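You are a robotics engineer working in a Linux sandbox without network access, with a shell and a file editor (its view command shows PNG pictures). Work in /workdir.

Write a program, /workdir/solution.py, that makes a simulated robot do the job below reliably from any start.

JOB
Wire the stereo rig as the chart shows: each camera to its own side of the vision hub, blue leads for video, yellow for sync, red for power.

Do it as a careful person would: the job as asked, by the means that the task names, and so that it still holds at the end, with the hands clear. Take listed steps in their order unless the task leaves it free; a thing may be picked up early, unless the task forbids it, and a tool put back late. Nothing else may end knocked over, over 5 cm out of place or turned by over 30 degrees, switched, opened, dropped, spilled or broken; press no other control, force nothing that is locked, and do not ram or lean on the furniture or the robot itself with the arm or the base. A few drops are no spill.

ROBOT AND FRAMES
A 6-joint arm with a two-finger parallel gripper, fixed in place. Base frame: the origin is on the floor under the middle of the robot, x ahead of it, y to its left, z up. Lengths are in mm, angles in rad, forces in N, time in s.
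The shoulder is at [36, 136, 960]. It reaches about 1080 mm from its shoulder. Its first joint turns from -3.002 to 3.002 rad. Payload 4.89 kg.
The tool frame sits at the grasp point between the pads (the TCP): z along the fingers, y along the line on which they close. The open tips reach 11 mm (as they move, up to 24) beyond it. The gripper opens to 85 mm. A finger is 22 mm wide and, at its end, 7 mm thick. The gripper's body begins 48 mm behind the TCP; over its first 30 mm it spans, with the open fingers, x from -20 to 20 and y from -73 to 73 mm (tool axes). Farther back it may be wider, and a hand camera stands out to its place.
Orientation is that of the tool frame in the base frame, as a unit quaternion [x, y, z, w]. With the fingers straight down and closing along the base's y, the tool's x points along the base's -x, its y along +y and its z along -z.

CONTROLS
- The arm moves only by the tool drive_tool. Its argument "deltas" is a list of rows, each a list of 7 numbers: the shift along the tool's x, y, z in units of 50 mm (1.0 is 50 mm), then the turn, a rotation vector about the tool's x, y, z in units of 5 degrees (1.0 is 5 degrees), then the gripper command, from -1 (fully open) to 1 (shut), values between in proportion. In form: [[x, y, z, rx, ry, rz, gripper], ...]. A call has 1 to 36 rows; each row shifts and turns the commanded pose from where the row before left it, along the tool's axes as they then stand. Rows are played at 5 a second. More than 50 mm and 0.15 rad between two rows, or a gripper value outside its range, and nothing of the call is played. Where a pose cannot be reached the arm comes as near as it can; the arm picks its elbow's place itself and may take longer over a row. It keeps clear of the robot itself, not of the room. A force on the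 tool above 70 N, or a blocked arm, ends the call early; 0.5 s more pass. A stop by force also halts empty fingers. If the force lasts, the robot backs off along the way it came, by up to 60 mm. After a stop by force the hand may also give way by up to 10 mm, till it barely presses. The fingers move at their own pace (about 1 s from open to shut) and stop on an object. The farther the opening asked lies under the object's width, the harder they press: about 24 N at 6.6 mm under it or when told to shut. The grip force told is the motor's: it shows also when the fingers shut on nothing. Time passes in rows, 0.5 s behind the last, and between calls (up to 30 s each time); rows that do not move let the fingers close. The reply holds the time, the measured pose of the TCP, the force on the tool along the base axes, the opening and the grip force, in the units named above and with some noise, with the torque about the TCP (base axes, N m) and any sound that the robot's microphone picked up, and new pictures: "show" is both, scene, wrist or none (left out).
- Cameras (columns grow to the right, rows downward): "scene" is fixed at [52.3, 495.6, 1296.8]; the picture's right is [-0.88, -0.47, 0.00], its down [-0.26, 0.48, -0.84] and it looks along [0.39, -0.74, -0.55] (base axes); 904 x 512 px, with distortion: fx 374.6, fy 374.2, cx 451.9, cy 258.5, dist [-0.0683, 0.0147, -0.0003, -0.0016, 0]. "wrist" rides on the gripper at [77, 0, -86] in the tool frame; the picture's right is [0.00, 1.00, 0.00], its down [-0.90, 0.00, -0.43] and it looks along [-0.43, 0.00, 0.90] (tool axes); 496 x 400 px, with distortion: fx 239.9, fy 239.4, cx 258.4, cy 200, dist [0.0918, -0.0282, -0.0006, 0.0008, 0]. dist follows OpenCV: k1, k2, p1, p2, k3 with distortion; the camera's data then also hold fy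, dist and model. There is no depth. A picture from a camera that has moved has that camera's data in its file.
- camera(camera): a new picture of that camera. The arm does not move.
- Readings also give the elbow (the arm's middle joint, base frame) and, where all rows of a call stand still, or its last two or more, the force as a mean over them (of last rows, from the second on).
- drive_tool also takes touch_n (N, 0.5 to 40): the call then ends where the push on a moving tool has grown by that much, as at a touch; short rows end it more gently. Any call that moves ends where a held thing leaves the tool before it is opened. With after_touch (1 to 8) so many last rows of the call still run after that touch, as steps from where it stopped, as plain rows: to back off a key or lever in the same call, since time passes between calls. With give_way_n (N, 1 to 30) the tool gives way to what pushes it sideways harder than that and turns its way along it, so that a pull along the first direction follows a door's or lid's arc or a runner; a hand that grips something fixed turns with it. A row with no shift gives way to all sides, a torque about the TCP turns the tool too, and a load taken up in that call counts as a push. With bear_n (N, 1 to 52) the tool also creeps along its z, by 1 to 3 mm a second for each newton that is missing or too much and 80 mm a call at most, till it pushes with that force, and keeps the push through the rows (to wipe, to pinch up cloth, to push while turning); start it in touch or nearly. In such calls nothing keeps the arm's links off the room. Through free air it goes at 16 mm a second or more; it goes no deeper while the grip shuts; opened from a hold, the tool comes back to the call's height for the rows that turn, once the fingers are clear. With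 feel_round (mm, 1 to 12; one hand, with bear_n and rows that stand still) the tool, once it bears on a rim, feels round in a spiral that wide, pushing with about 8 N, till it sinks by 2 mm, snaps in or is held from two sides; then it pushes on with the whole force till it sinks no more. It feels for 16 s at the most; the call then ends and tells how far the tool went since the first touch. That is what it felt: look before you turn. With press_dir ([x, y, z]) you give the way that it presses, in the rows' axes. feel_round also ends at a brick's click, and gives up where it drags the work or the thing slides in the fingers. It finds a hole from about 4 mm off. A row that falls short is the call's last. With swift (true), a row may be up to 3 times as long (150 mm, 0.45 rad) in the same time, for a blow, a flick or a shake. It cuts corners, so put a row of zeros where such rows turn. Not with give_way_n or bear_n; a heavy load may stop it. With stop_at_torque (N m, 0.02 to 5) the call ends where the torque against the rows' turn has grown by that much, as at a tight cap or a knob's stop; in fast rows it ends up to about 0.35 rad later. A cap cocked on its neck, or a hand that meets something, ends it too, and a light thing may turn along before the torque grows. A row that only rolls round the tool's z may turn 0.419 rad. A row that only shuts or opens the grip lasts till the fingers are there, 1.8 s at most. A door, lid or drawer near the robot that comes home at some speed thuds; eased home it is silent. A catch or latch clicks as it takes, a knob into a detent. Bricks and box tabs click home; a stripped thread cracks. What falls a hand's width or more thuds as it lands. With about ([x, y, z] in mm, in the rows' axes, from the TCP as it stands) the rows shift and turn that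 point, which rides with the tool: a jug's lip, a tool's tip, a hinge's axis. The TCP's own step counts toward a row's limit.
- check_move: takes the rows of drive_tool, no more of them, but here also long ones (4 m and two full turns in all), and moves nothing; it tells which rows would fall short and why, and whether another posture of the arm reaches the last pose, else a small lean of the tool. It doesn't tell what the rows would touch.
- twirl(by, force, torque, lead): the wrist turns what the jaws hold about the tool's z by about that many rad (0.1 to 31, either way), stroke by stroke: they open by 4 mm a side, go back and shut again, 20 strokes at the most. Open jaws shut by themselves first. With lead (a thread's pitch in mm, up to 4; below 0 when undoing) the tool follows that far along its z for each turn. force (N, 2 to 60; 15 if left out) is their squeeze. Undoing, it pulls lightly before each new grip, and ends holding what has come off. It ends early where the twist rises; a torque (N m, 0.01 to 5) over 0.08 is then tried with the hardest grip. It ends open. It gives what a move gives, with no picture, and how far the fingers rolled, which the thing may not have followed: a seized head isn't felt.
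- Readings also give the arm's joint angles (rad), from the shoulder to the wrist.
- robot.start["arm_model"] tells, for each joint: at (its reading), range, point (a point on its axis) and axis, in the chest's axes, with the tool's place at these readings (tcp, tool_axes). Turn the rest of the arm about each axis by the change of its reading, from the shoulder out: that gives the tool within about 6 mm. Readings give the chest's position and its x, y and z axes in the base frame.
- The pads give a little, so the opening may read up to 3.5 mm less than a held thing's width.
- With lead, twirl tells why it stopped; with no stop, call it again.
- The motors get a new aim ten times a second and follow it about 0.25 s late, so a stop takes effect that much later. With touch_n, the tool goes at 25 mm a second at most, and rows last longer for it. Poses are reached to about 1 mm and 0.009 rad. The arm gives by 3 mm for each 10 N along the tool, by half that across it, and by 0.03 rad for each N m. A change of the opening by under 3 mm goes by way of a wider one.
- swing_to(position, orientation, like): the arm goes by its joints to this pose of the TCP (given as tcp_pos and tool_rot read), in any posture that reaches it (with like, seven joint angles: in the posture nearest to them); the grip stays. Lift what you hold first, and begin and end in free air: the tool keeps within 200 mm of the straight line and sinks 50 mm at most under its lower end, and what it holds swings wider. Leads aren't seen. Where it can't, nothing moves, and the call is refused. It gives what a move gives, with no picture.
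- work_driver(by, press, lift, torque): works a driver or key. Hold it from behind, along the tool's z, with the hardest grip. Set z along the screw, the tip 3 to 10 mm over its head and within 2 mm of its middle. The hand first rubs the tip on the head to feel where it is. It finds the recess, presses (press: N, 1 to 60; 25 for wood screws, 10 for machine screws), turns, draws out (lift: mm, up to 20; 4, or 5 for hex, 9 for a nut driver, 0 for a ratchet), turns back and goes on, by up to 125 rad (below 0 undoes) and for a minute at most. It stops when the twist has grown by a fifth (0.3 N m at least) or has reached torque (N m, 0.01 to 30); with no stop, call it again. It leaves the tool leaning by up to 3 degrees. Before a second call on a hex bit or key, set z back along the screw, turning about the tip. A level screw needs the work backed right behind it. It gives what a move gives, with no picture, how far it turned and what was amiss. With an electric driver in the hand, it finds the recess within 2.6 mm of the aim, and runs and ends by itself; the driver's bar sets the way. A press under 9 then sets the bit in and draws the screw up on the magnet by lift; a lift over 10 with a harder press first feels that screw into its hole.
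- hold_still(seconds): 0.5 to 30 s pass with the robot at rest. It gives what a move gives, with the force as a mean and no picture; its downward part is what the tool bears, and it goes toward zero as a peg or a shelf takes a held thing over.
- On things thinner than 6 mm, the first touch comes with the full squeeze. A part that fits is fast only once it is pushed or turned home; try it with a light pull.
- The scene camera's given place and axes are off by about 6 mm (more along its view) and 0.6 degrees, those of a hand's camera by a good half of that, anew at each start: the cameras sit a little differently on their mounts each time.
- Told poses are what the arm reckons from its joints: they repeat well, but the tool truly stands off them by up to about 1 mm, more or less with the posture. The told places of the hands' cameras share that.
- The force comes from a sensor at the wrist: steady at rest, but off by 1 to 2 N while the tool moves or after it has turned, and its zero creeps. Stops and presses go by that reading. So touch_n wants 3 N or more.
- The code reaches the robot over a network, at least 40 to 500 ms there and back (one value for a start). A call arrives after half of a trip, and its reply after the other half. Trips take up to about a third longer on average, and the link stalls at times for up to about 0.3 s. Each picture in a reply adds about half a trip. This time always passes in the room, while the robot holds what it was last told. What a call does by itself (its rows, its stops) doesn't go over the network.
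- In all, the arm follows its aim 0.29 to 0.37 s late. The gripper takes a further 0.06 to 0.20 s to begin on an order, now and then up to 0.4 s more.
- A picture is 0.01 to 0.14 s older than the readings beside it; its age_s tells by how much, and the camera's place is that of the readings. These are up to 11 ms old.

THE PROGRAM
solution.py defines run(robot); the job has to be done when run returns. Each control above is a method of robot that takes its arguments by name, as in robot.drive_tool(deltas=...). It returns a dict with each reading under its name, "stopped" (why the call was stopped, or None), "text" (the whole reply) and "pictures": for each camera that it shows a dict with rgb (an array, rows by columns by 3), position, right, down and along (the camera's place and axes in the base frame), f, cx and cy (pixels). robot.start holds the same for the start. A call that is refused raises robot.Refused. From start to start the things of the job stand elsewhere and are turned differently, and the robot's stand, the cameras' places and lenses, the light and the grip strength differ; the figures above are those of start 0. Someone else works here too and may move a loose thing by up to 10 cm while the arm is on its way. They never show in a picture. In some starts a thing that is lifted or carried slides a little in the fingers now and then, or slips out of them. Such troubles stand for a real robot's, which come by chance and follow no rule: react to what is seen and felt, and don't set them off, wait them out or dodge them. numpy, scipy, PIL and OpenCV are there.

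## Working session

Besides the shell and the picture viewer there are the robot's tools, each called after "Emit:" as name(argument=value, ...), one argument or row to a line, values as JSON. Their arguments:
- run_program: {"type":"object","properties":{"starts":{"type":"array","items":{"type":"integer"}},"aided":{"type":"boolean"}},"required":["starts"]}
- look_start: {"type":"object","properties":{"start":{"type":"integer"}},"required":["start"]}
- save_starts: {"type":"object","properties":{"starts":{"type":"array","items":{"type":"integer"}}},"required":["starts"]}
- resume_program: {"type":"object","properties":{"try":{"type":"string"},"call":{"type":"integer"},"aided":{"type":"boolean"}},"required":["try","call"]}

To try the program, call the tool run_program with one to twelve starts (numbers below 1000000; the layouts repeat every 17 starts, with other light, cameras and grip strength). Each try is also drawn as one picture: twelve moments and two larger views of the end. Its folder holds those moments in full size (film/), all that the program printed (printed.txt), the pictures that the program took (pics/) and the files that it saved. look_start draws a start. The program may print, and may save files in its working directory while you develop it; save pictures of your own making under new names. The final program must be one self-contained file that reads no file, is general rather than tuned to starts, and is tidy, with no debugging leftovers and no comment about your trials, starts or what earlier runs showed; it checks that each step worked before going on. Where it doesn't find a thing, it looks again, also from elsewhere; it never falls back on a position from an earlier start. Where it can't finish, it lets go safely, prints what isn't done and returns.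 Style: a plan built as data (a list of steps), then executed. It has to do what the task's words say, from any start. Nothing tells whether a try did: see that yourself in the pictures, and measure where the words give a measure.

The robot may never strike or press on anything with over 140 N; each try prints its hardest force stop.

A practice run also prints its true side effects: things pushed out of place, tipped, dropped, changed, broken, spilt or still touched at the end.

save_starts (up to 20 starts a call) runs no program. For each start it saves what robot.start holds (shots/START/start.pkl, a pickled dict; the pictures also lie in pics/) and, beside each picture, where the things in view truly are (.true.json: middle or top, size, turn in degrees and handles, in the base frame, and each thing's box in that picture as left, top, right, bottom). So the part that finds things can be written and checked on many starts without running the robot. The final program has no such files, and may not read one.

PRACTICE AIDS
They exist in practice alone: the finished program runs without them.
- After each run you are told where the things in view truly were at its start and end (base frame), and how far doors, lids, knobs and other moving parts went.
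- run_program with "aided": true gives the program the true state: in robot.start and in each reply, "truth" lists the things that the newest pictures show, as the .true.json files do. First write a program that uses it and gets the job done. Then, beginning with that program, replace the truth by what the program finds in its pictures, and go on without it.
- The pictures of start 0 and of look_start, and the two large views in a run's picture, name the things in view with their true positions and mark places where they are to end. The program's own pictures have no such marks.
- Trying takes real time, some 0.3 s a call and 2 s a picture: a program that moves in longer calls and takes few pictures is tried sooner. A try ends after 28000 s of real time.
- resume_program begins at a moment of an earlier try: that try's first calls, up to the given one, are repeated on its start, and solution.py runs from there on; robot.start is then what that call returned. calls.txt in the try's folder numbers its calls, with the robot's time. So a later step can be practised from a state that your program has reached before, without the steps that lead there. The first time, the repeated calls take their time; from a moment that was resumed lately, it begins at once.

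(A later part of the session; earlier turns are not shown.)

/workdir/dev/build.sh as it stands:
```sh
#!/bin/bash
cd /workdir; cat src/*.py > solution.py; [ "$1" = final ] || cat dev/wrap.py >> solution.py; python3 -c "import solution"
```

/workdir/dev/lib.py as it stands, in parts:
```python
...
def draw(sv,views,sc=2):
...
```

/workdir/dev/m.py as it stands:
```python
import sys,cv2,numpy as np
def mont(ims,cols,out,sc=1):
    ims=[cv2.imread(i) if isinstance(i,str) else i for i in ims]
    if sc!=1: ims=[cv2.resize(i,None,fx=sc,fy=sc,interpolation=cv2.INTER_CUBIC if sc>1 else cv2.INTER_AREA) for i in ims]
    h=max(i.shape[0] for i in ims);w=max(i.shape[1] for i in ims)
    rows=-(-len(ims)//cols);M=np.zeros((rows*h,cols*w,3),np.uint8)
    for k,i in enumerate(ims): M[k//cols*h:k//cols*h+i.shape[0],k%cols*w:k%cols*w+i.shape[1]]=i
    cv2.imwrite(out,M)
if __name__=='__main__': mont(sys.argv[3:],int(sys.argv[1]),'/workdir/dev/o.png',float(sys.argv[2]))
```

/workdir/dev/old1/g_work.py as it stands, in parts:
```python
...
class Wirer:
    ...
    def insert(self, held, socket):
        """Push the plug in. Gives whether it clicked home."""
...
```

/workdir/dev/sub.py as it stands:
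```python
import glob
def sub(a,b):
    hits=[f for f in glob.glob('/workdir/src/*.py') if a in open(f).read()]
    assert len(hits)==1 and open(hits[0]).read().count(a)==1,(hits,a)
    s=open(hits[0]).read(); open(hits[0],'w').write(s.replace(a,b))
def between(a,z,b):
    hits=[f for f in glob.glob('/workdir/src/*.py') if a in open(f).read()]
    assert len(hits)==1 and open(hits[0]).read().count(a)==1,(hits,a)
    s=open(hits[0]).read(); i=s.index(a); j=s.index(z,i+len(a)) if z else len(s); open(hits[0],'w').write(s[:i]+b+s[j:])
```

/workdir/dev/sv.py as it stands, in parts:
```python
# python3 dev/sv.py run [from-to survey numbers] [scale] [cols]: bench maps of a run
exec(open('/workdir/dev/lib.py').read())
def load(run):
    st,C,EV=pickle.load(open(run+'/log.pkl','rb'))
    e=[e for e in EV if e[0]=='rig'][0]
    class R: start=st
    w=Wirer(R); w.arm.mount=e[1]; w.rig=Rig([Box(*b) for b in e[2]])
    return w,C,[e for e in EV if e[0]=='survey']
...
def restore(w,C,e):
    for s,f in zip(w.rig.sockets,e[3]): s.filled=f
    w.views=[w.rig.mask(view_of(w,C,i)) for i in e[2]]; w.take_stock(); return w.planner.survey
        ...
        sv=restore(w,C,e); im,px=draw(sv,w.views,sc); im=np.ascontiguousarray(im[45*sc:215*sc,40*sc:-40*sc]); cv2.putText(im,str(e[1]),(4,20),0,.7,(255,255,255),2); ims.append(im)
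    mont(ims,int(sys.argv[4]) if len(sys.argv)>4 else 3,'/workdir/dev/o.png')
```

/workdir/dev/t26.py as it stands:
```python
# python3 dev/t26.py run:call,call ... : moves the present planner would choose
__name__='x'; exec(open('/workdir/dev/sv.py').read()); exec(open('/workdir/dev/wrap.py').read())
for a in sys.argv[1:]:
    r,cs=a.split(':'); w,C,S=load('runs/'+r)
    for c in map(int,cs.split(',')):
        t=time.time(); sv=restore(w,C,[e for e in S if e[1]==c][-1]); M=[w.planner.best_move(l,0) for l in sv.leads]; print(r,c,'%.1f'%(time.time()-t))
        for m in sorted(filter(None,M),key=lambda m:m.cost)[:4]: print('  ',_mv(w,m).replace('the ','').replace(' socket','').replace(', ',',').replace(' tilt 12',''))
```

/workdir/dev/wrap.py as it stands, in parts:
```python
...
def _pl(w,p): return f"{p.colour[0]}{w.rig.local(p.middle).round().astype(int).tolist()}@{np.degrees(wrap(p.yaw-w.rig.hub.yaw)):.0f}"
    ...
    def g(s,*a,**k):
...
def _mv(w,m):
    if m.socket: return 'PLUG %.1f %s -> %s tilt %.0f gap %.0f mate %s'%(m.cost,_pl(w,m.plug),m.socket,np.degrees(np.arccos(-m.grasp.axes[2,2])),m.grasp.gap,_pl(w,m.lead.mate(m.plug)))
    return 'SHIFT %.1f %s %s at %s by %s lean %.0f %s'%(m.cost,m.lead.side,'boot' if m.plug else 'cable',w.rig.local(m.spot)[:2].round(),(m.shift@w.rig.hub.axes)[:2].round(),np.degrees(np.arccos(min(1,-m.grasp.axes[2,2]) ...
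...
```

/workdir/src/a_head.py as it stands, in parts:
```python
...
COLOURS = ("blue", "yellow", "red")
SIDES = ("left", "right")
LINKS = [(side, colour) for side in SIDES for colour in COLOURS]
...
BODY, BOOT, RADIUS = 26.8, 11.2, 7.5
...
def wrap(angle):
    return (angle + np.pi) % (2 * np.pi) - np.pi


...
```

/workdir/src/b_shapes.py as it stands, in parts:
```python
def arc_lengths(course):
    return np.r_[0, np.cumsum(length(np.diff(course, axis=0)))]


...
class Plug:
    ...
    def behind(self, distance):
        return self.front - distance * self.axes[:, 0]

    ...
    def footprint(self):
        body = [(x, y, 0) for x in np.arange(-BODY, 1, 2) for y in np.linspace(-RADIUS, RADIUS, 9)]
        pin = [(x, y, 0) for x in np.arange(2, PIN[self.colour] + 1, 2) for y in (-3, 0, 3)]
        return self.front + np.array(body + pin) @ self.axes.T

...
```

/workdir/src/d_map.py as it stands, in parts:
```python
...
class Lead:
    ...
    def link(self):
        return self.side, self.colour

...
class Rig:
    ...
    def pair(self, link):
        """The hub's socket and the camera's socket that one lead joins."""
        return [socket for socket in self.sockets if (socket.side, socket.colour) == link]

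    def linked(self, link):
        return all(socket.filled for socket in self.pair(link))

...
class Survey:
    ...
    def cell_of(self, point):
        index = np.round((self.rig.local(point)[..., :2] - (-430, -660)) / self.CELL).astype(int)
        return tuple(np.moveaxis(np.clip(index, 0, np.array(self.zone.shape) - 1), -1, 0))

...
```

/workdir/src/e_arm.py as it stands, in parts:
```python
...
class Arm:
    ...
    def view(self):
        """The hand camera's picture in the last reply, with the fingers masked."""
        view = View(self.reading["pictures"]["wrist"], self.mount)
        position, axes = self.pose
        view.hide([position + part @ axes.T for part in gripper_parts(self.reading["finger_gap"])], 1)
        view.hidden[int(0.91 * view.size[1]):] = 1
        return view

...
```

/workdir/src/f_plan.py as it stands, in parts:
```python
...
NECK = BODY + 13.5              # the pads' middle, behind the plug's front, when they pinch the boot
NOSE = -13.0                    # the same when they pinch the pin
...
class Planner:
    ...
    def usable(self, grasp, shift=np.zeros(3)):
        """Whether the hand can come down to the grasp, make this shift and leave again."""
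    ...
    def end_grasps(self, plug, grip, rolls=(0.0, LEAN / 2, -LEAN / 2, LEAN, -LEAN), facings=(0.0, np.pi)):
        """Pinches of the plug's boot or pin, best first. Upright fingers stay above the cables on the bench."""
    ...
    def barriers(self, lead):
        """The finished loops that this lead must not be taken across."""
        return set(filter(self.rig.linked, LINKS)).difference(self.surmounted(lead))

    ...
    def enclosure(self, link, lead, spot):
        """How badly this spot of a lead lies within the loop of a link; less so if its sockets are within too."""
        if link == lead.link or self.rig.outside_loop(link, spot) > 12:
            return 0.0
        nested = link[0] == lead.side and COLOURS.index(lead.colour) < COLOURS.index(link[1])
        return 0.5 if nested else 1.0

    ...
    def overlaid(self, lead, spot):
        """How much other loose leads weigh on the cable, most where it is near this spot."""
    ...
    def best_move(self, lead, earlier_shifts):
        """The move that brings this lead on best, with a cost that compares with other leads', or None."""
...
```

```bash
cd /workdir && cat > /tmp/e5.py <<'EOF'
import sys; sys.path.insert(0,'/workdir/dev')
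from sub import sub
sub('''        covered = np.isinf(self.slant) | ndimage.binary_dilation(
            sum(self.any[other] for other in COLOURS if other != colour) > 0.3)
        toll = 1 + (1 - own) * np.where(covered, 2.0, 12.0)
''','''        for stub in (end.behind(BODY + BOOT + 8) for end in ends if end.socket):
            for eye in self.eyes:           # a cable leaves its socket high up, so it shows farther from the camera
                beyond = (stub - eye) * (stub[2] - self.rig.level - 3) / (eye[2] - stub[2])
                own[self.cell_of(np.linspace(stub, stub + beyond, 60))] = 1
        covered = ndimage.binary_dilation(sum(self.any[other] for other in COLOURS if other != colour) > 0.3)
        toll = 1 + (1 - own) * np.select([np.isinf(self.slant), covered], [2.0, 3.5], 12.0)
''')
sub('''        self.plugs, self.free = [], {}
''','''        self.plugs, self.free, self.eyes = [], {}, [view.position for view in views]
''')
sub('''        points, options = self.cells[near], {}
''','''        points, options = self.cells[near], {}
        expected = sum(not self.rig.linked((side, colour)) for side in SIDES)
''')
sub('''                if doubt < 700:
''','''                if doubt < 700 or (expected == 1 and len(ends) == 2):
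''')
sub('''len(leads) < sum(not self.rig.linked((side, colour)) for side in SIDES):''','''len(leads) < expected:''')
EOF
python3 /tmp/e5.py && dev/build.sh; sed -i 's/best_move(l,0)/best_move(l,[])/' dev/t26.py
cat > dev/t27.py <<'EOF'
# python3 dev/t27.py srcdir out.pkl runs... : decisions and tracing at every first survey
import sys,pickle,glob
from multiprocessing import Pool
SRC=sys.argv[1]; OUT=sys.argv[2]; RUNS=sys.argv[3:]
_n=__name__; __name__='x'
exec(open('/workdir/dev/sv.py').read().replace("exec(open('/workdir/dev/lib.py').read())","exec(open('/workdir/dev/lib.py').read().replace('/workdir/src',SRC))")); exec(open('/workdir/dev/wrap.py').read())
__name__=_n
def one(r):
    w,C,S=load(r); first={}; o={}
    for e in S: first.setdefault(e[2][0],e)
    for e in first.values():
        sv=restore(w,C,e); M=sorted(filter(None,[w.planner.best_move(l,w.shifts[l.link]) for l in sv.leads]),key=lambda m:m.cost)
        o[r[5:],e[1]]=([(l.side,l.colour,sorted(_pl(w,p) for p in l.ends),round(arc_lengths(l.course)[-1])) for l in sv.leads], _mv(w,M[0]).replace('the ','').replace(' socket','').replace(', ',',').replace(' tilt 12','') if M else None)
    return o
with Pool(8) as p: R=p.map(one,RUNS,1)
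pickle.dump({k:v for o in R for k,v in o.items()},open(OUT,'wb'))
EOF
nproc; export OMP_NUM_THREADS=1 OPENBLAS_NUM_THREADS=1; time python3 dev/t27.py /workdir/dev/old3 /tmp/old.pkl runs/01[6789]_start* ; python3 dev/t27.py /workdir/src /tmp/new.pkl runs/01[6789]_start*
```

```text
2Traceback (most recent call last):
  File "/workdir/dev/t27.py", line 15, in <module>
    with Pool(8) as p: R=p.map(one,RUNS,1)
                         ~~~~~^^^^^^^^^^^^
    return self._map_async(func, iterable, mapstar, chunksize).get()
           ~~~~~~~~~~~~~~~~~~~~~~~~~~~~~~~~~~~~~~~~~~~~~~~~~~~~~~~^^
    raise self._value
    put(task)
    ~~~^^^^^^
    self._send_bytes(_ForkingPickler.dumps(obj))
                     ~~~~~~~~~~~~~~~~~~~~~^^^^^
    cls(buf, protocol).dump(obj)
    ~~~~~~~~~~~~~~~~~~~~~~~^^^^^
_pickle.PicklingError: Can't pickle <function one at 0x7f5803a93740>: import of module 'stand_clear' failed

real	0m0.504s
user	0m0.423s
sys	0m0.070s
Traceback (most recent call last):
  File "/workdir/dev/t27.py", line 15, in <module>
    with Pool(8) as p: R=p.map(one,RUNS,1)
                         ~~~~~^^^^^^^^^^^^
_pickle.PicklingError: Can't pickle <function one at 0x7efe7b293740>: import of module 'stand_clear' failed
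```

```bash
cd /workdir && python3 - <<'EOF'
s=open('dev/t27.py').read()
s=s.replace("with Pool(8) as p: R=p.map(one,RUNS,1)","R=[one(r) for r in RUNS]").replace("__name__=_n\n","")
open('dev/t27.py','w').write(s)
EOF
cat > dev/t28.py <<'EOF'
import pickle,sys,re,numpy as np
a,b=(pickle.load(open(f,'rb')) for f in sys.argv[1:3]); n=0
for d in (a,b):
    L=np.array([l[3] for v in d.values() for l in v[0]]); print(len(d),len(L),'short',(L<270).sum(),'long',(L>370).sum(),'none',sum(v[1] is None for v in d.values()))
for k in a:
    pa,pb=(sorted(map(str,[l[:3] for l in d[k][0]])) for d in (a,b))
    if pa!=pb and not k[0].startswith('019_start3'): print(k,'PAIR',set(pa)-set(pb),set(pb)-set(pa))
    x,y=(re.sub(r'^(\w+) \S+',r'\1',d[k][1] or '') for d in (a,b))
    if x!=y and k[1]<330 and k[0] in sys.argv[3:]+[k[0]]*(not k[0].startswith('019')): print(k,(a[k][1] or '')[:60],'=>',(b[k][1] or '')[:100])
EOF
export OMP_NUM_THREADS=1 OPENBLAS_NUM_THREADS=1; (python3 dev/t27.py /workdir/dev/old3 /tmp/old.pkl runs/01[789]_start* & python3 dev/t27.py /workdir/src /tmp/new.pkl runs/01[789]_start*; wait; python3 dev/t28.py /tmp/old.pkl /tmp/new.pkl 019_start30 019_start33 019_start35) 2>&1 | tail -60
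```

```text
Still running in the background as job /tmp/bash_jobs.1000/8a8e6be08dbb (pid 5355).
```

```bash
cat /tmp/bash_jobs.1000/8a8e6be08dbb/stdout | cut -c1-200
```

```text
('017_start19', 113) PLUG 2.2 r[-42,-361,8]@-68 -> right camera's red gap 27 mate => SHIFT 0.3 left boot at [-20.  62.] by [-120.    0.] lean 26 b[-18,376,8]@88 b[-19,35,8]@-90
('017_start19', 128) PLUG 1.2 r[-128,-27,8]@85 -> hub's right red gap 27 mate r[- => SHIFT 0.3 left boot at [-20.  62.] by [-120.    0.] lean 26 b[-19,376,8]@88 b[-20,36,8]@-90
('017_start19', 141) PLUG 3.7 y[-202,392,8]@90 -> left camera's yellow gap 27 mat => SHIFT 0.3 left boot at [-20.  62.] by [-120.    0.] lean 26 b[-18,376,8]@88 b[-19,36,8]@-90
('017_start19', 249) PAIR {"('left', 'red', ['r[-64, 113, 8]@-74', 'r[97, 381, 3]@12'])"} {"('left', 'red', ['r[-64, 113, 8]@-74', 'r[82, 386, 3]@32'])"}
('017_start19', 249) SHIFT 2.3 left cable at [-56. 288.] by [-141.  141.] lean 0  => SHIFT 2.1 left cable at [-54. 289.] by [-141.  141.] lean 0 r[82,386,3]@32 r[-64,113,8]@-74
('017_start19', 262) PAIR {"('left', 'blue', ['b[-131, 88, 3]@-68', 'b[-56, 378, 8]@34'])"} {"('left', 'blue', ['b[-141, 85, 3]@-82', 'b[-56, 378, 8]@34'])"}
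('017_start19', 278) PAIR {"('left', 'blue', ['b[-131, 88, 3]@-64', 'b[-57, 377, 8]@46'])"} {"('left', 'blue', ['b[-145, 84, 3]@-84', 'b[-57, 377, 8]@46'])"}
('017_start19', 278) SHIFT 1.2 left boot at [-137.  274.] by [65.  0.] lean 0 r[- => SHIFT 1.1 left cable at [-128.  238.] by [-83. -34.] lean 0 r[-132,300,8]@75 r[-13,20,41]@0
('017_start20', 57) SHIFT 3.3 left boot at [-133.  118.] by [-11. -28.] lean 0 r => PLUG 2.6 y[-109,-132,8]@95 -> hub's right yellow gap 22 mate y[-81,-469,8]@-85
('017_start20', 88) PLUG 2.1 r[-135,91,8]@-92 -> hub's left red gap 27 mate r[-1 => PLUG 1.8 y[-109,-132,8]@95 -> hub's right yellow gap 22 mate y[-81,-469,8]@-85
('017_start20', 115) PLUG 2.0 y[-193,38,8]@-87 -> hub's left yellow gap 27 mate y => PLUG 1.8 y[-109,-132,8]@95 -> hub's right yellow gap 22 mate y[-81,-469,8]@-85
('017_start20', 141) PLUG 3.5 b[-199,-37,8]@91 -> hub's right blue gap 28 mate b[ => PLUG 2.2 y[-109,-132,8]@95 -> hub's right yellow gap 22 mate y[-81,-469,8]@-85
('017_start20', 155) PLUG 4.2 b[-188,-340,8]@-98 -> right camera's blue gap 28 ma => PLUG 1.8 y[-108,-142,8]@95 -> hub's right yellow gap 22 mate y[-81,-469,8]@-85
('017_start22', 73) SHIFT 0.3 right cable at [-139. -144.] by [-25.  60.] lean 0 => SHIFT 0.2 right boot at [-141. -284.] by [ 32. -32.] lean 0 y[-130,-308,8]@-69 y[-13,-55,41]@0
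('017_start22', 198) SHIFT 4.0 left cable at [-109.  246.] by [-85.  85.] lean 0  => SHIFT 4.0 left cable at [-112.  190.] by [-28. -11.] lean 0 b[-103,127,8]@-79 b[-14,430,8]@49
('017_start24', 116) SHIFT 2.4 left boot at [-159.  264.] by [30. -0.] lean 0 r[- => SHIFT 2.4 left boot at [-159.  264.] by [28. 11.] lean 0 r[-163,291,8]@96 r[-13,20,41]@0
('017_start9', 190) SHIFT 0.3 left cable at [-146.  282.] by [-30.   0.] lean 0  => SHIFT 0.1 left cable at [-146.  282.] by [-28.  11.] lean 0 b[-146,345,8]@92 b[-13,90,41]@0
('018_start17', 21) PAIR {"('right', 'blue', ['b[-111, -463, 8]@-79', 'b[-186, -116, 3]@121'])"} {"('right', 'blue', ['b[-111, -463, 8]@-79', 'b[-183, -123, 3]@121'])"}
('018_start17', 39) PAIR {"('right', 'blue', ['b[-112, -463, 8]@-79', 'b[-163, -115, 3]@86'])"} {"('right', 'blue', ['b[-112, -463, 8]@-79', 'b[-183, -122, 3]@119'])"}
('018_start17', 52) PAIR {"('right', 'blue', ['b[-112, -463, 8]@-79', 'b[-188, -117, 3]@123'])"} {"('right', 'blue', ['b[-112, -463, 8]@-79', 'b[-184, -123, 3]@121'])"}
('018_start17', 65) PAIR {"('right', 'blue', ['b[-112, -463, 8]@-79', 'b[-189, -117, 3]@124'])"} {"('right', 'blue', ['b[-112, -463, 8]@-79', 'b[-186, -121, 3]@123'])"}
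('018_start17', 82) PAIR {"('right', 'blue', ['b[-112, -463, 8]@-79', 'b[-187, -114, 3]@118'])"} {"('right', 'blue', ['b[-112, -463, 8]@-79', 'b[-188, -119, 3]@124'])"}
('018_start17', 99) PAIR {"('right', 'blue', ['b[-112, -463, 8]@-80', 'b[-162, -115, 3]@85'])"} {"('right', 'blue', ['b[-112, -463, 8]@-80', 'b[-188, -117, 3]@122'])"}
('018_start19', 45) SHIFT -0.1 left boot at [-41. 326.] by [-28.  11.] lean 13 b => SHIFT -0.2 left boot at [-41. 326.] by [ 0. 30.] lean 13 b[-26,348,8]@54 b[-13,90,41]@0
('018_start21', 111) SHIFT 1.3 left cable at [-120.  256.] by [ 28. -11.] lean 0  => PLUG 1.4 b[-93,17,8]@-102 -> hub's left blue tilt 26 gap 28 mate b[8,346,8]@75
('018_start21', 178) SHIFT 0.0 left boot at [-20. 302.] by [-60.  25.] lean 26 b[ => SHIFT -0.0 left boot at [-20. 302.] by [-46.  46.] lean 26 b[-3,324,8]@52 b[-13,90,41]@0
('018_start22', 64) SHIFT 0.5 right boot at [-141. -282.] by [ 28. -11.] lean 0  => SHIFT 0.2 right boot at [-141. -282.] by [ 32. -32.] lean 0 y[-131,-308,8]@-69 y[-13,-55,41]@0
('018_start25', 96) SHIFT -2.2 right boot at [ -51. -296.] by [-83.  34.] lean 2 => SHIFT -2.5 right boot at [ -51. -296.] by [-65.   0.] lean 26 y[-40,-319,8]@-65 y[-13,-55,41]@0
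('018_start26', 62) SHIFT 0.2 right cable at [-118.  -86.] by [ -77. -185.] lean => SHIFT -0.4 right boot at [-57.  -2.] by [-83. -34.] lean 26 y[-41,20,7]@56 y[-14,-235,41]@-0
('018_start26', 71) SHIFT -0.2 right cable at [-118.  -88.] by [ -77. -185.] lea => SHIFT -0.4 right boot at [-57.  -2.] by [-83. -34.] lean 26 y[-41,19,8]@55 y[-14,-235,41]@-0
('018_start26', 80) SHIFT -0.2 right cable at [-118.  -86.] by [ -77. -185.] lea => SHIFT -0.4 right boot at [-57.  -2.] by [-83. -34.] lean 26 y[-41,19,8]@56 y[-14,-235,41]@-0
('018_start26', 218) PLUG 1.3 r[-88,292,8]@71 -> left camera's red gap 22 mate r[ => SHIFT 1.2 left boot at [-96. 266.] by [11. 28.] lean 0 r[-88,292,8]@71 r[-13,20,41]@0
('018_start26', 224) PLUG 1.3 r[-87,292,8]@71 -> left camera's red gap 22 mate r[ => SHIFT 1.0 left boot at [-96. 266.] by [11. 28.] lean 0 r[-87,292,8]@71 r[-13,20,41]@0
('018_start26', 230) PLUG 1.3 r[-87,292,8]@71 -> left camera's red gap 22 mate r[ => SHIFT 1.2 left boot at [-96. 266.] by [11. 28.] lean 0 r[-87,292,8]@71 r[-13,20,41]@0
('018_start26', 263) PAIR {"('left', 'yellow', ['y[-138, 585, 3]@58', 'y[-145, 262, 8]@-71'])"} {"('left', 'yellow', ['y[-136, 584, 3]@57', 'y[-145, 262, 8]@-71'])"}
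('018_start27', 148) SHIFT 3.5 right cable at [ -94. -260.] by [-111.   46.] lean => SHIFT 3.1 right cable at [ -94. -260.] by [-0. 45.] lean 0 r[-97,-197,8]@88 r[-56,-548,8]@-59
('019_start30', 131) SHIFT 1.8 right cable at [-116. -198.] by [-83.  34.] lean 0 => SHIFT 1.5 right cable at [-116. -198.] by [-90.   0.] lean 0 y[-57,-250,8]@-41 y[-13,-55,41]@0
('019_start30', 144) SHIFT 1.4 right cable at [-122. -172.] by [-85.  85.] lean 0 => SHIFT 1.4 right cable at [-120. -170.] by [-85.  85.] lean 0 y[-56,-249,8]@-44 y[-13,-55,41]@0
('019_start30', 155) SHIFT 1.9 right cable at [-134. -218.] by [-60.  25.] lean 0 => SHIFT 1.3 right cable at [-134. -218.] by [-30.   0.] lean 0 b[-45,-233,8]@-14 b[-13,-90,41]@0
('019_start30', 165) SHIFT 2.2 right cable at [-162. -194.] by [-32. -32.] lean 0 => PLUG 3.1 b[-100,-207,8]@-7 -> right camera's blue gap 28 mate b[-13,-90,41]@0
('019_start30', 179) SHIFT 2.2 right cable at [-162. -194.] by [-32. -32.] lean 0 => PLUG 3.1 b[-99,-207,8]@-7 -> right camera's blue gap 28 mate b[-13,-90,41]@0
('019_start30', 191) SHIFT 2.8 right cable at [-146.  -94.] by [11. 28.] lean 0 y => SHIFT 2.7 right cable at [-146.  -93.] by [-11.  28.] lean 0 y[-54,-248,8]@-42 y[-13,-55,41]@0
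('019_start30', 201) SHIFT 1.9 right cable at [-143.  -82.] by [ 0. 30.] lean 0 y => SHIFT 1.8 right cable at [-143.  -82.] by [-21.  21.] lean 0 y[-63,-233,8]@-61 y[-13,-55,41]@0
('019_start30', 211) SHIFT 1.8 right cable at [-128.  -80.] by [-11.  28.] lean 0 => SHIFT 0.3 right cable at [-136.  -70.] by [-21. -21.] lean 0 y[-62,-208,8]@-61 y[-13,-55,41]@0
('019_start30', 221) SHIFT 6.1 left cable at [-104.  176.] by [-60. -25.] lean 0  => SHIFT -0.5 right cable at [-129.  -78.] by [-46. 111.] lean 0 y[-59,-183,8]@-46 y[-13,-55,41]@0
('019_start30', 235) SHIFT 0.5 right cable at [-127.  -94.] by [-46. 111.] lean 0 => SHIFT -0.4 right cable at [-132.  -82.] by [-46. 111.] lean 0 y[-57,-185,8]@-45 y[-13,-55,41]@0
('019_start30', 245) SHIFT 6.1 left cable at [-104.  176.] by [-60. -25.] lean 0  => SHIFT -1.9 right cable at [-140.  -78.] by [-46. 111.] lean 0 y[-66,-164,8]@-43 y[-13,-55,41]@0
('019_start30', 258) PLUG -1.3 b[-111,308,8]@55 -> left camera's blue gap 23 mate => SHIFT -2.0 right cable at [-140.  -78.] by [-46. 111.] lean 0 y[-66,-164,8]@-42 y[-13,-55,41]@0
('019_start30', 275) SHIFT 0.4 left boot at [-180.  256.] by [-28. -11.] lean 0 y => SHIFT -2.0 right cable at [-140.  -78.] by [-46. 111.] lean 0 y[-66,-165,8]@-43 y[-13,-55,41]@0
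('019_start30', 288) PLUG -1.5 y[-197,261,8]@85 -> left camera's yellow gap 27 ma => SHIFT -1.9 right cable at [-142.  -78.] by [-46. 111.] lean 0 y[-67,-164,8]@-43 y[-13,-55,41]@0
('019_start30', 302) PLUG -1.5 y[-208,269,8]@96 -> left camera's yellow gap 27 ma => SHIFT -1.9 right cable at [-142.  -78.] by [-46. 111.] lean 0 y[-67,-164,8]@-42 y[-13,-55,41]@0
('019_start30', 319) PLUG 2.3 r[-161,103,8]@-87 -> hub's left red gap 27 mate r[- => SHIFT -2.0 right cable at [-140.  -78.] by [-46. 111.] lean 0 y[-66,-165,8]@-43 y[-13,-55,41]@0
('019_start33', 297) SHIFT 11.5 left cable at [-128.  140.] by [-0. 30.] lean 0 y => SHIFT 5.8 left cable at [-62.  50.] by [-111.   46.] lean 0 y[-30,14,8]@-43 y[-13,235,41]@0
('019_start35', 122) SHIFT 0.4 right cable at [-168.  -98.] by [21. 21.] lean 0 b => SHIFT 0.5 right cable at [-160.  -86.] by [21. 21.] lean 0 b[-74,-246,8]@-28 b[-13,-90,41]@0
('019_start35', 194) SHIFT 0.2 left cable at [-163.  232.] by [28. 11.] lean 0 r[ => SHIFT 0.2 left cable at [-162.  232.] by [28. 11.] lean 0 r[-164,281,8]@88 r[-13,20,41]@0
('019_start35', 277) SHIFT 6.1 right cable at [ -85. -142.] by [-30.   0.] lean 0 => SHIFT 5.9 right cable at [ -94. -130.] by [-28. -11.] lean 0 r[-31,-274,8]@-54 r[-13,-20,41]@0
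('019_start35', 297) SHIFT 6.1 right cable at [-106. -130.] by [30. -0.] lean 0 r => SHIFT 1.2 right cable at [-128.  -54.] by [28. 11.] lean 0 r[-71,-241,8]@-60 r[-13,-20,41]@0
('019_start35', 307) SHIFT 5.9 right cable at [ -88. -134.] by [30. -0.] lean 0 r => SHIFT 1.8 right cable at [-119.  -48.] by [28. 11.] lean 0 r[-65,-250,8]@-72 r[-13,-20,41]@0
('019_start35', 317) SHIFT 5.7 right cable at [ -80. -142.] by [30. -0.] lean 0 r => SHIFT 2.6 right cable at [-117.  -56.] by [21. 21.] lean 0 r[-58,-258,8]@-72 r[-13,-20,41]@0
('019_start35', 327) SHIFT 5.6 right cable at [ -72. -146.] by [28. 11.] lean 0 r => SHIFT 3.1 right cable at [-112.  -60.] by [-21.  21.] lean 0 r[-50,-262,8]@-73 r[-13,-20,41]@0
```

```bash
cd /workdir && python3 dev/t28.py /tmp/old.pkl /tmp/new.pkl | head -22 | cut -c1-190; cat > /tmp/q.py <<'EOF'
import sys
SRC=sys.argv[1]; __name__='x'
exec(open('/workdir/dev/sv.py').read().replace("exec(open('/workdir/dev/lib.py').read())","exec(open('/workdir/dev/lib.py').read().replace('/workdir/src',SRC))"))
ims=[]
for r,c in (('017_start20',155),('017_start19',141)):
    w,C,S=load('runs/'+r); sv=restore(w,C,[e for e in S if e[1]==c][0])
    print([(l.link,round(w.planner.overlaid(l,l.course[0]),1),round(arc_lengths(l.course)[-1])) for l in sv.leads])
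    im,px=draw(sv,w.views,3); ims.append(np.ascontiguousarray(im[45*3:215*3,40*3:-40*3]))
mont(ims,1,'/workdir/dev/o.png')
EOF
python3 /tmp/q.py /workdir/dev/old3; python3 /tmp/q.py /workdir/src
```

```text
571 1888 short 48 long 0 none 18
571 1888 short 11 long 0 none 4
('017_start17', 131) SHIFT 1.6 right boot at [ -82. -270.] by [-28.  11.] lean 0  => SHIFT 1.5 right boot at [ -82. -270.] by [-28. -11.] lean 0 r[-79,-296,8]@-81 r[-13,-20,41]@0
('017_start17', 159) PAIR {"('left', 'red', ['r[-13, 20, 41]@0', 'r[-92, -284, 3]@-92'])"} {"('left', 'red', ['r[-13, 20, 41]@0', 'r[-78, -296, 8]@-82'])"}
('017_start17', 169) PAIR {"('left', 'red', ['r[-13, 20, 41]@0', 'r[-148, -257, 3]@-110'])"} {"('left', 'red', ['r[-121, -279, 8]@-83', 'r[-13, 20, 41]@0'])"}
('017_start17', 169) PLUG 2.2 y[-221,57,8]@-91 -> hub's left yellow gap 27 mate y => PLUG -1.0 r[-121,-279,8]@-83 -> left camera's red gap 27 mate r[-13,20,41]@0
('017_start17', 254) SHIFT 8.3 right cable at [ -58. -136.] by [-11. -28.] lean 0 => SHIFT 8.5 right cable at [-65. -96.] by [-11. -28.] lean 22 y[-41,43,8]@90 y[-13,-235,41]@-0
('017_start19', 47) SHIFT 0.7 right boot at [ -43. -172.] by [-110.  110.] lean  => SHIFT 0.3 left boot at [-20.  62.] by [-120.    0.] lean 26 b[-18,376,8]@89 b[-19,36,8]@-89
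('017_start19', 57) PLUG 2.7 b[-119,27,8]@66 -> hub's right blue gap 28 mate b[- => SHIFT 0.9 left boot at [-20.  62.] by [-111.   46.] lean 26 b[-18,376,8]@89 b[-19,36,8]@-89
('017_start19', 85) PLUG 1.1 y[-96,-33,8]@26 -> hub's right yellow gap 27 mate y => SHIFT 0.3 left boot at [-20.  62.] by [-120.    0.] lean 26 b[-18,376,8]@89 b[-19,36,8]@-89
('017_start19', 113) PLUG 2.2 r[-42,-361,8]@-68 -> right camera's red gap 27 mate => SHIFT 0.3 left boot at [-20.  62.] by [-120.    0.] lean 26 b[-18,376,8]@88 b[-19,35,8]@-90
('017_start19', 128) PLUG 1.2 r[-128,-27,8]@85 -> hub's right red gap 27 mate r[- => SHIFT 0.3 left boot at [-20.  62.] by [-120.    0.] lean 26 b[-19,376,8]@88 b[-20,36,8]@-90
('017_start19', 141) PLUG 3.7 y[-202,392,8]@90 -> left camera's yellow gap 27 mat => SHIFT 0.3 left boot at [-20.  62.] by [-120.    0.] lean 26 b[-18,376,8]@88 b[-19,36,8]@-90
('017_start19', 249) PAIR {"('left', 'red', ['r[-64, 113, 8]@-74', 'r[97, 381, 3]@12'])"} {"('left', 'red', ['r[-64, 113, 8]@-74', 'r[82, 386, 3]@32'])"}
('017_start19', 249) SHIFT 2.3 left cable at [-56. 288.] by [-141.  141.] lean 0  => SHIFT 2.1 left cable at [-54. 289.] by [-141.  141.] lean 0 r[82,386,3]@32 r[-64,113,8]@-74
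('017_start19', 262) PAIR {"('left', 'blue', ['b[-131, 88, 3]@-68', 'b[-56, 378, 8]@34'])"} {"('left', 'blue', ['b[-141, 85, 3]@-82', 'b[-56, 378, 8]@34'])"}
('017_start19', 278) PAIR {"('left', 'blue', ['b[-131, 88, 3]@-64', 'b[-57, 377, 8]@46'])"} {"('left', 'blue', ['b[-145, 84, 3]@-84', 'b[-57, 377, 8]@46'])"}
('017_start19', 278) SHIFT 1.2 left boot at [-137.  274.] by [65.  0.] lean 0 r[- => SHIFT 1.1 left cable at [-128.  238.] by [-83. -34.] lean 0 r[-132,300,8]@75 r[-13,20,41]@0
('017_start20', 57) SHIFT 3.3 left boot at [-133.  118.] by [-11. -28.] lean 0 r => PLUG 2.6 y[-109,-132,8]@95 -> hub's right yellow gap 22 mate y[-81,-469,8]@-85
('017_start20', 88) PLUG 2.1 r[-135,91,8]@-92 -> hub's left red gap 27 mate r[-1 => PLUG 1.8 y[-109,-132,8]@95 -> hub's right yellow gap 22 mate y[-81,-469,8]@-85
('017_start20', 115) PLUG 2.0 y[-193,38,8]@-87 -> hub's left yellow gap 27 mate y => PLUG 1.8 y[-109,-132,8]@95 -> hub's right yellow gap 22 mate y[-81,-469,8]@-85
('017_start20', 141) PLUG 3.5 b[-199,-37,8]@91 -> hub's right blue gap 28 mate b[ => PLUG 2.2 y[-109,-132,8]@95 -> hub's right yellow gap 22 mate y[-81,-469,8]@-85
[(('right', 'blue'), 0.0, 318), (('right', 'yellow'), 0.0, 295)]
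[(('left', 'blue'), 0.0, 313), (('left', 'yellow'), 0.0, 306)]
[(('right', 'blue'), 0.0, 320), (('right', 'yellow'), 0.0, 295)]
[(('left', 'blue'), 0.0, 313), (('left', 'yellow'), 0.0, 306)]
```

View /workdir/dev/o.png

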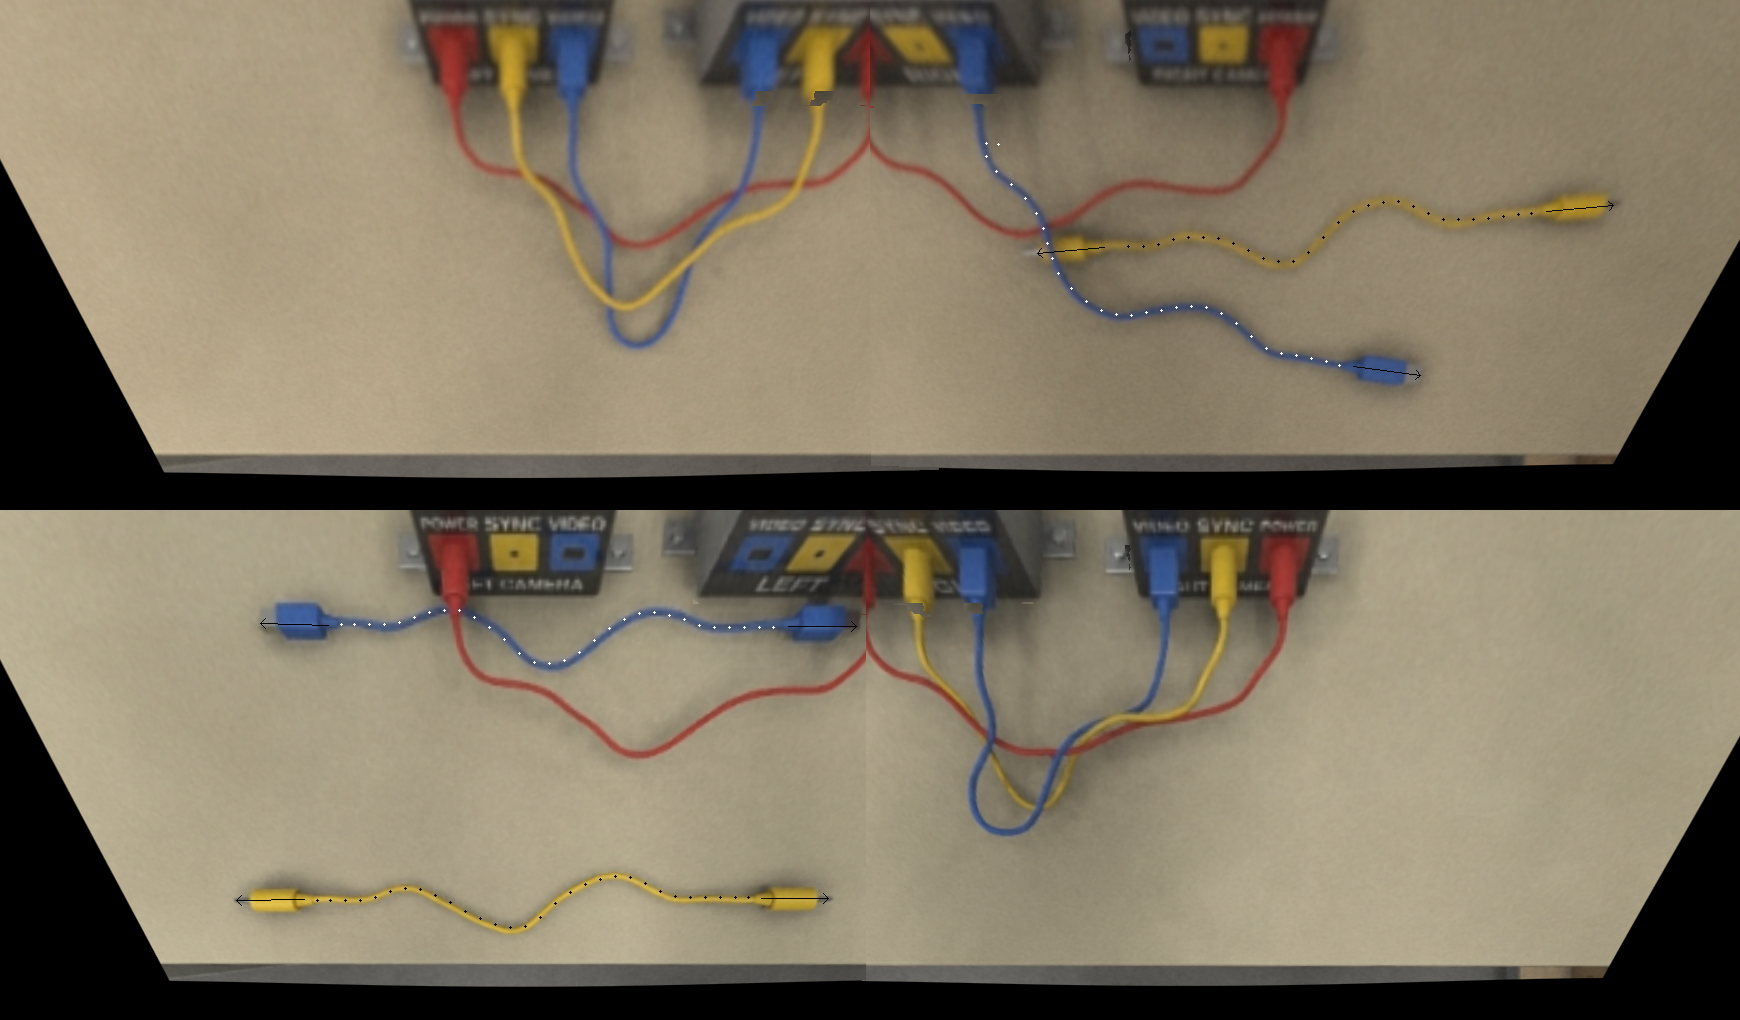

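```bash
cd /workdir && cat > /tmp/e6.py <<'EOF'
import sys; sys.path.insert(0,'/workdir/dev')
from sub import sub,between
between('''    def surmounted(self, lead):''','''    def barriers(''','''    def passes_under(self, lead, link):
        """Whether the lead is seen beneath this link's cable, or comes near its sockets, where that is high up."""
        best, cells = self.survey.best, self.survey.cell_of(lead.course)
        points = np.vstack([lead.course] + [plug.footprint() for plug in lead.loose])
        x, y, _ = np.vstack([(points - socket.mouth) @ socket.box.axes for socket in self.rig.pair(link)]).T
        return link[1] == lead.colour or (best[link[1]][cells] - best[lead.colour][cells]).max() > 0.2 \\
            or ((x > -52) & (np.abs(y) < 6)).any()

    def surmounted(self, lead):
        """The finished loops that a plug of this lead lies in, but can be lifted out of."""
        return [link for link in filter(self.rig.linked, LINKS)
                if any(self.enclosure(link, lead, plug.middle) for plug in lead.loose)
                and not self.passes_under(lead, link)]

''')
sub('''        points = np.vstack([lead.course] + [plug.footprint() for plug in lead.loose])
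        x, y, _ = np.vstack([(points - socket.mouth)''','''        x, y, _ = np.vstack([(lead.course - socket.mouth)''')
sub("((x > -52) & (np.abs(y) < 6)).any()","((x > -60) & (np.abs(y) < 6)).any()")
EOF
python3 /tmp/e6.py && dev/build.sh; export OMP_NUM_THREADS=1; python3 dev/t26.py 017_start19:141 018_start26:62,218 018_start21:111 019_start33:297 019_start35:277,287,297,307 019_start30:221,245 | cut -c1-130
```

```text
017_start19 141 1.7
   PLUG 3.7 y[-202,392,8]@90 -> left camera's yellow gap 27 mate y[-201,54,8]@-90
   PLUG 3.7 b[-18,376,8]@88 -> left camera's blue gap 28 mate b[-19,36,8]@-90
018_start26 62 3.1
   SHIFT -0.4 right boot at [-57.  -2.] by [-83. -34.] lean 26 y[-41,20,7]@56 y[-14,-235,41]@-0
   PLUG 2.6 b[-212,42,8]@96 -> hub's right blue gap 28 mate b[-176,-288,8]@-83
   SHIFT 3.3 left cable at [ 53. 344.] by [-200.    0.] lean 12 b[90,408,3]@54 b[-17,94,8]@-105
   SHIFT 3.7 left boot at [-121.  152.] by [-34. -83.] lean 0 r[-131,127,8]@-110 r[-14,444,8]@70
018_start26 218 2.3
   SHIFT 1.2 left boot at [-96. 266.] by [11. 28.] lean 0 r[-88,292,8]@71 r[-13,20,41]@0
   SHIFT 7.0 left cable at [-169.  194.] by [-25. -60.] lean 0 y[-134,458,8]@84 y[-171,124,8]@-91
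   PLUG 10.2 b[-119,281,8]@72 -> left camera's blue gap 23 mate b[-13,90,41]@0
018_start21 111 0.8
   PLUG 1.4 b[-93,17,8]@-102 -> hub's left blue tilt 26 gap 28 mate b[8,346,8]@75
   PLUG 1.7 y[-155,-44,8]@73 -> hub's right yellow gap 27 mate y[-141,-376,8]@-78
   SHIFT 2.1 left boot at [-121.  278.] by [30.  0.] lean 0 r[-121,305,8]@87 r[-13,20,41]@0
   PLUG 3.1 y[-152,72,8]@-104 -> hub's left yellow gap 27 mate y[-140,411,8]@93
019_start33 297 0.5
   SHIFT 5.8 left cable at [-62.  50.] by [-111.   46.] lean 0 y[-30,14,8]@-43 y[-13,235,41]@0
019_start35 277 0.5
   SHIFT 5.9 right cable at [ -94. -130.] by [-28. -11.] lean 0 r[-31,-274,8]@-54 r[-13,-20,41]@0
019_start35 287 0.4
   SHIFT 3.8 right cable at [-120.  -64.] by [11. 28.] lean 0 r[-42,-262,8]@-47 r[-13,-20,41]@0
019_start35 297 0.5
   SHIFT 1.2 right cable at [-128.  -54.] by [28. 11.] lean 0 r[-71,-241,8]@-60 r[-13,-20,41]@0
019_start35 307 0.5
   SHIFT 1.8 right cable at [-119.  -48.] by [28. 11.] lean 0 r[-65,-250,8]@-72 r[-13,-20,41]@0
019_start30 221 2.1
   SHIFT -0.5 right cable at [-129.  -78.] by [-46. 111.] lean 0 y[-59,-183,8]@-46 y[-13,-55,41]@0
   SHIFT 6.1 left cable at [-104.  176.] by [-60. -25.] lean 0 r[-99,466,8]@89 r[-105,128,8]@-90
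   PLUG 10.0 b[-74,341,8]@71 -> left camera's blue gap 28 mate b[-13,90,41]@0
   PLUG 10.2 y[-172,316,8]@97 -> left camera's yellow gap 27 mate y[-13,55,41]@0
019_start30 245 2.0
   SHIFT -1.9 right cable at [-140.  -78.] by [-46. 111.] lean 0 y[-66,-164,8]@-43 y[-13,-55,41]@0
   SHIFT 6.1 left cable at [-104.  176.] by [-60. -25.] lean 0 r[-99,466,8]@89 r[-104,128,8]@-91
   PLUG 10.0 b[-74,341,8]@71 -> left camera's blue gap 28 mate b[-13,90,41]@0
   PLUG 10.2 y[-172,316,8]@97 -> left camera's yellow gap 27 mate y[-13,55,41]@0
```

```bash
cd /workdir && cat > /tmp/q.py <<'EOF'
import sys
__name__='x'
exec(open('/workdir/dev/sv.py').read())
ims=[]
for r,c in (('019_start35',297),('019_start35',307),('018_start26',218),('019_start30',245)):
    w,C,S=load('runs/'+r); sv=restore(w,C,[e for e in S if e[1]==c][0]); P=w.planner
    for l in sv.leads:
        cells=sv.cell_of(l.course)
        print(r,c,l.link,P.surmounted(l),{k:round(float((sv.best[k][cells]-sv.best[l.colour][cells]).max()),2) for k in COLOURS},[[[ (round(g.crowding,1),P.usable(g)) for g in P.end_grasps(p,grip,facings=[0.])] for grip in (NECK,NOSE)] for p in l.loose if len(l.loose)==1])
    im,px=draw(sv,w.views,4); im=im[100*4:215*4-0]; im=im[:, 300*4:520*4] if 'start26' not in r else im[:,140*4:360*4]
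    im,px=draw(sv,w.views,4); im=im[60*4:175*4]; im=im[:, 300*4:520*4] if 'start26' not in r else im[:,140*4:360*4]
    ims.append(np.ascontiguousarray(im))
mont(ims,2,'/workdir/dev/o.png',0.8)
EOF
python3 /tmp/q.py | sed 's/np.float64//g'
```

```text
019_start35 297 ('right', 'red') [] {'blue': 1.0, 'yellow': 0.97, 'red': 0.0} [[[((1.4), True), ((2.8), True), ((2.8), True)], [((1.0), False), ((1.0), True), ((1.0), False), ((1.0), True), ((1.0), False)]]]
019_start35 307 ('right', 'red') [] {'blue': 0.99, 'yellow': 0.94, 'red': 0.0} [[[((1.5), False)], [((1.0), True), ((1.0), True), ((1.0), False), ((1.0), True), ((1.0), False)]]]
018_start26 218 ('left', 'blue') [] {'blue': 0.0, 'yellow': 0.0, 'red': 0.0} [[[((0.0), True), ((0.0), True), ((0.2), True), ((0.0), True), ((1.4), True)], [((1.0), True), ((1.0), True), ((1.0), True), ((1.0), True)]]]
018_start26 218 ('left', 'yellow') [] {'blue': 0.9, 'yellow': 0.0, 'red': 0.0} []
018_start26 218 ('left', 'red') [] {'blue': 1.0, 'yellow': 0.0, 'red': 0.0} [[[((0.0), True), ((0.0), True), ((0.0), True), ((0.0), False)], [((1.0), True), ((1.0), False), ((1.0), True), ((1.0), False), ((1.0), True)]]]
019_start30 245 ('left', 'blue') [] {'blue': 0.0, 'yellow': 0.0, 'red': 0.0} [[[((0.0), True), ((0.0), True), ((0.0), True), ((0.0), False), ((0.0), True)], [((1.0), True), ((1.0), True), ((1.0), True), ((1.0), True), ((1.0), True)]]]
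019_start30 245 ('left', 'yellow') [] {'blue': 0.0, 'yellow': 0.0, 'red': 0.0} [[[((0.0), True), ((0.0), True), ((0.0), True), ((0.0), True), ((0.0), True)], [((1.0), True), ((1.0), True), ((1.0), True), ((1.0), True), ((1.0), True)]]]
019_start30 245 ('right', 'yellow') [] {'blue': 1.0, 'yellow': 0.0, 'red': 0.85} [[[((0.8), True), ((1.4), True), ((1.4), False)], [((1.1), False), ((1.9), False), ((1.0), False), ((2.8), False), ((1.0), False)]]]
019_start30 245 ('left', 'red') [] {'blue': 1.0, 'yellow': 0.0, 'red': 0.0} []
```

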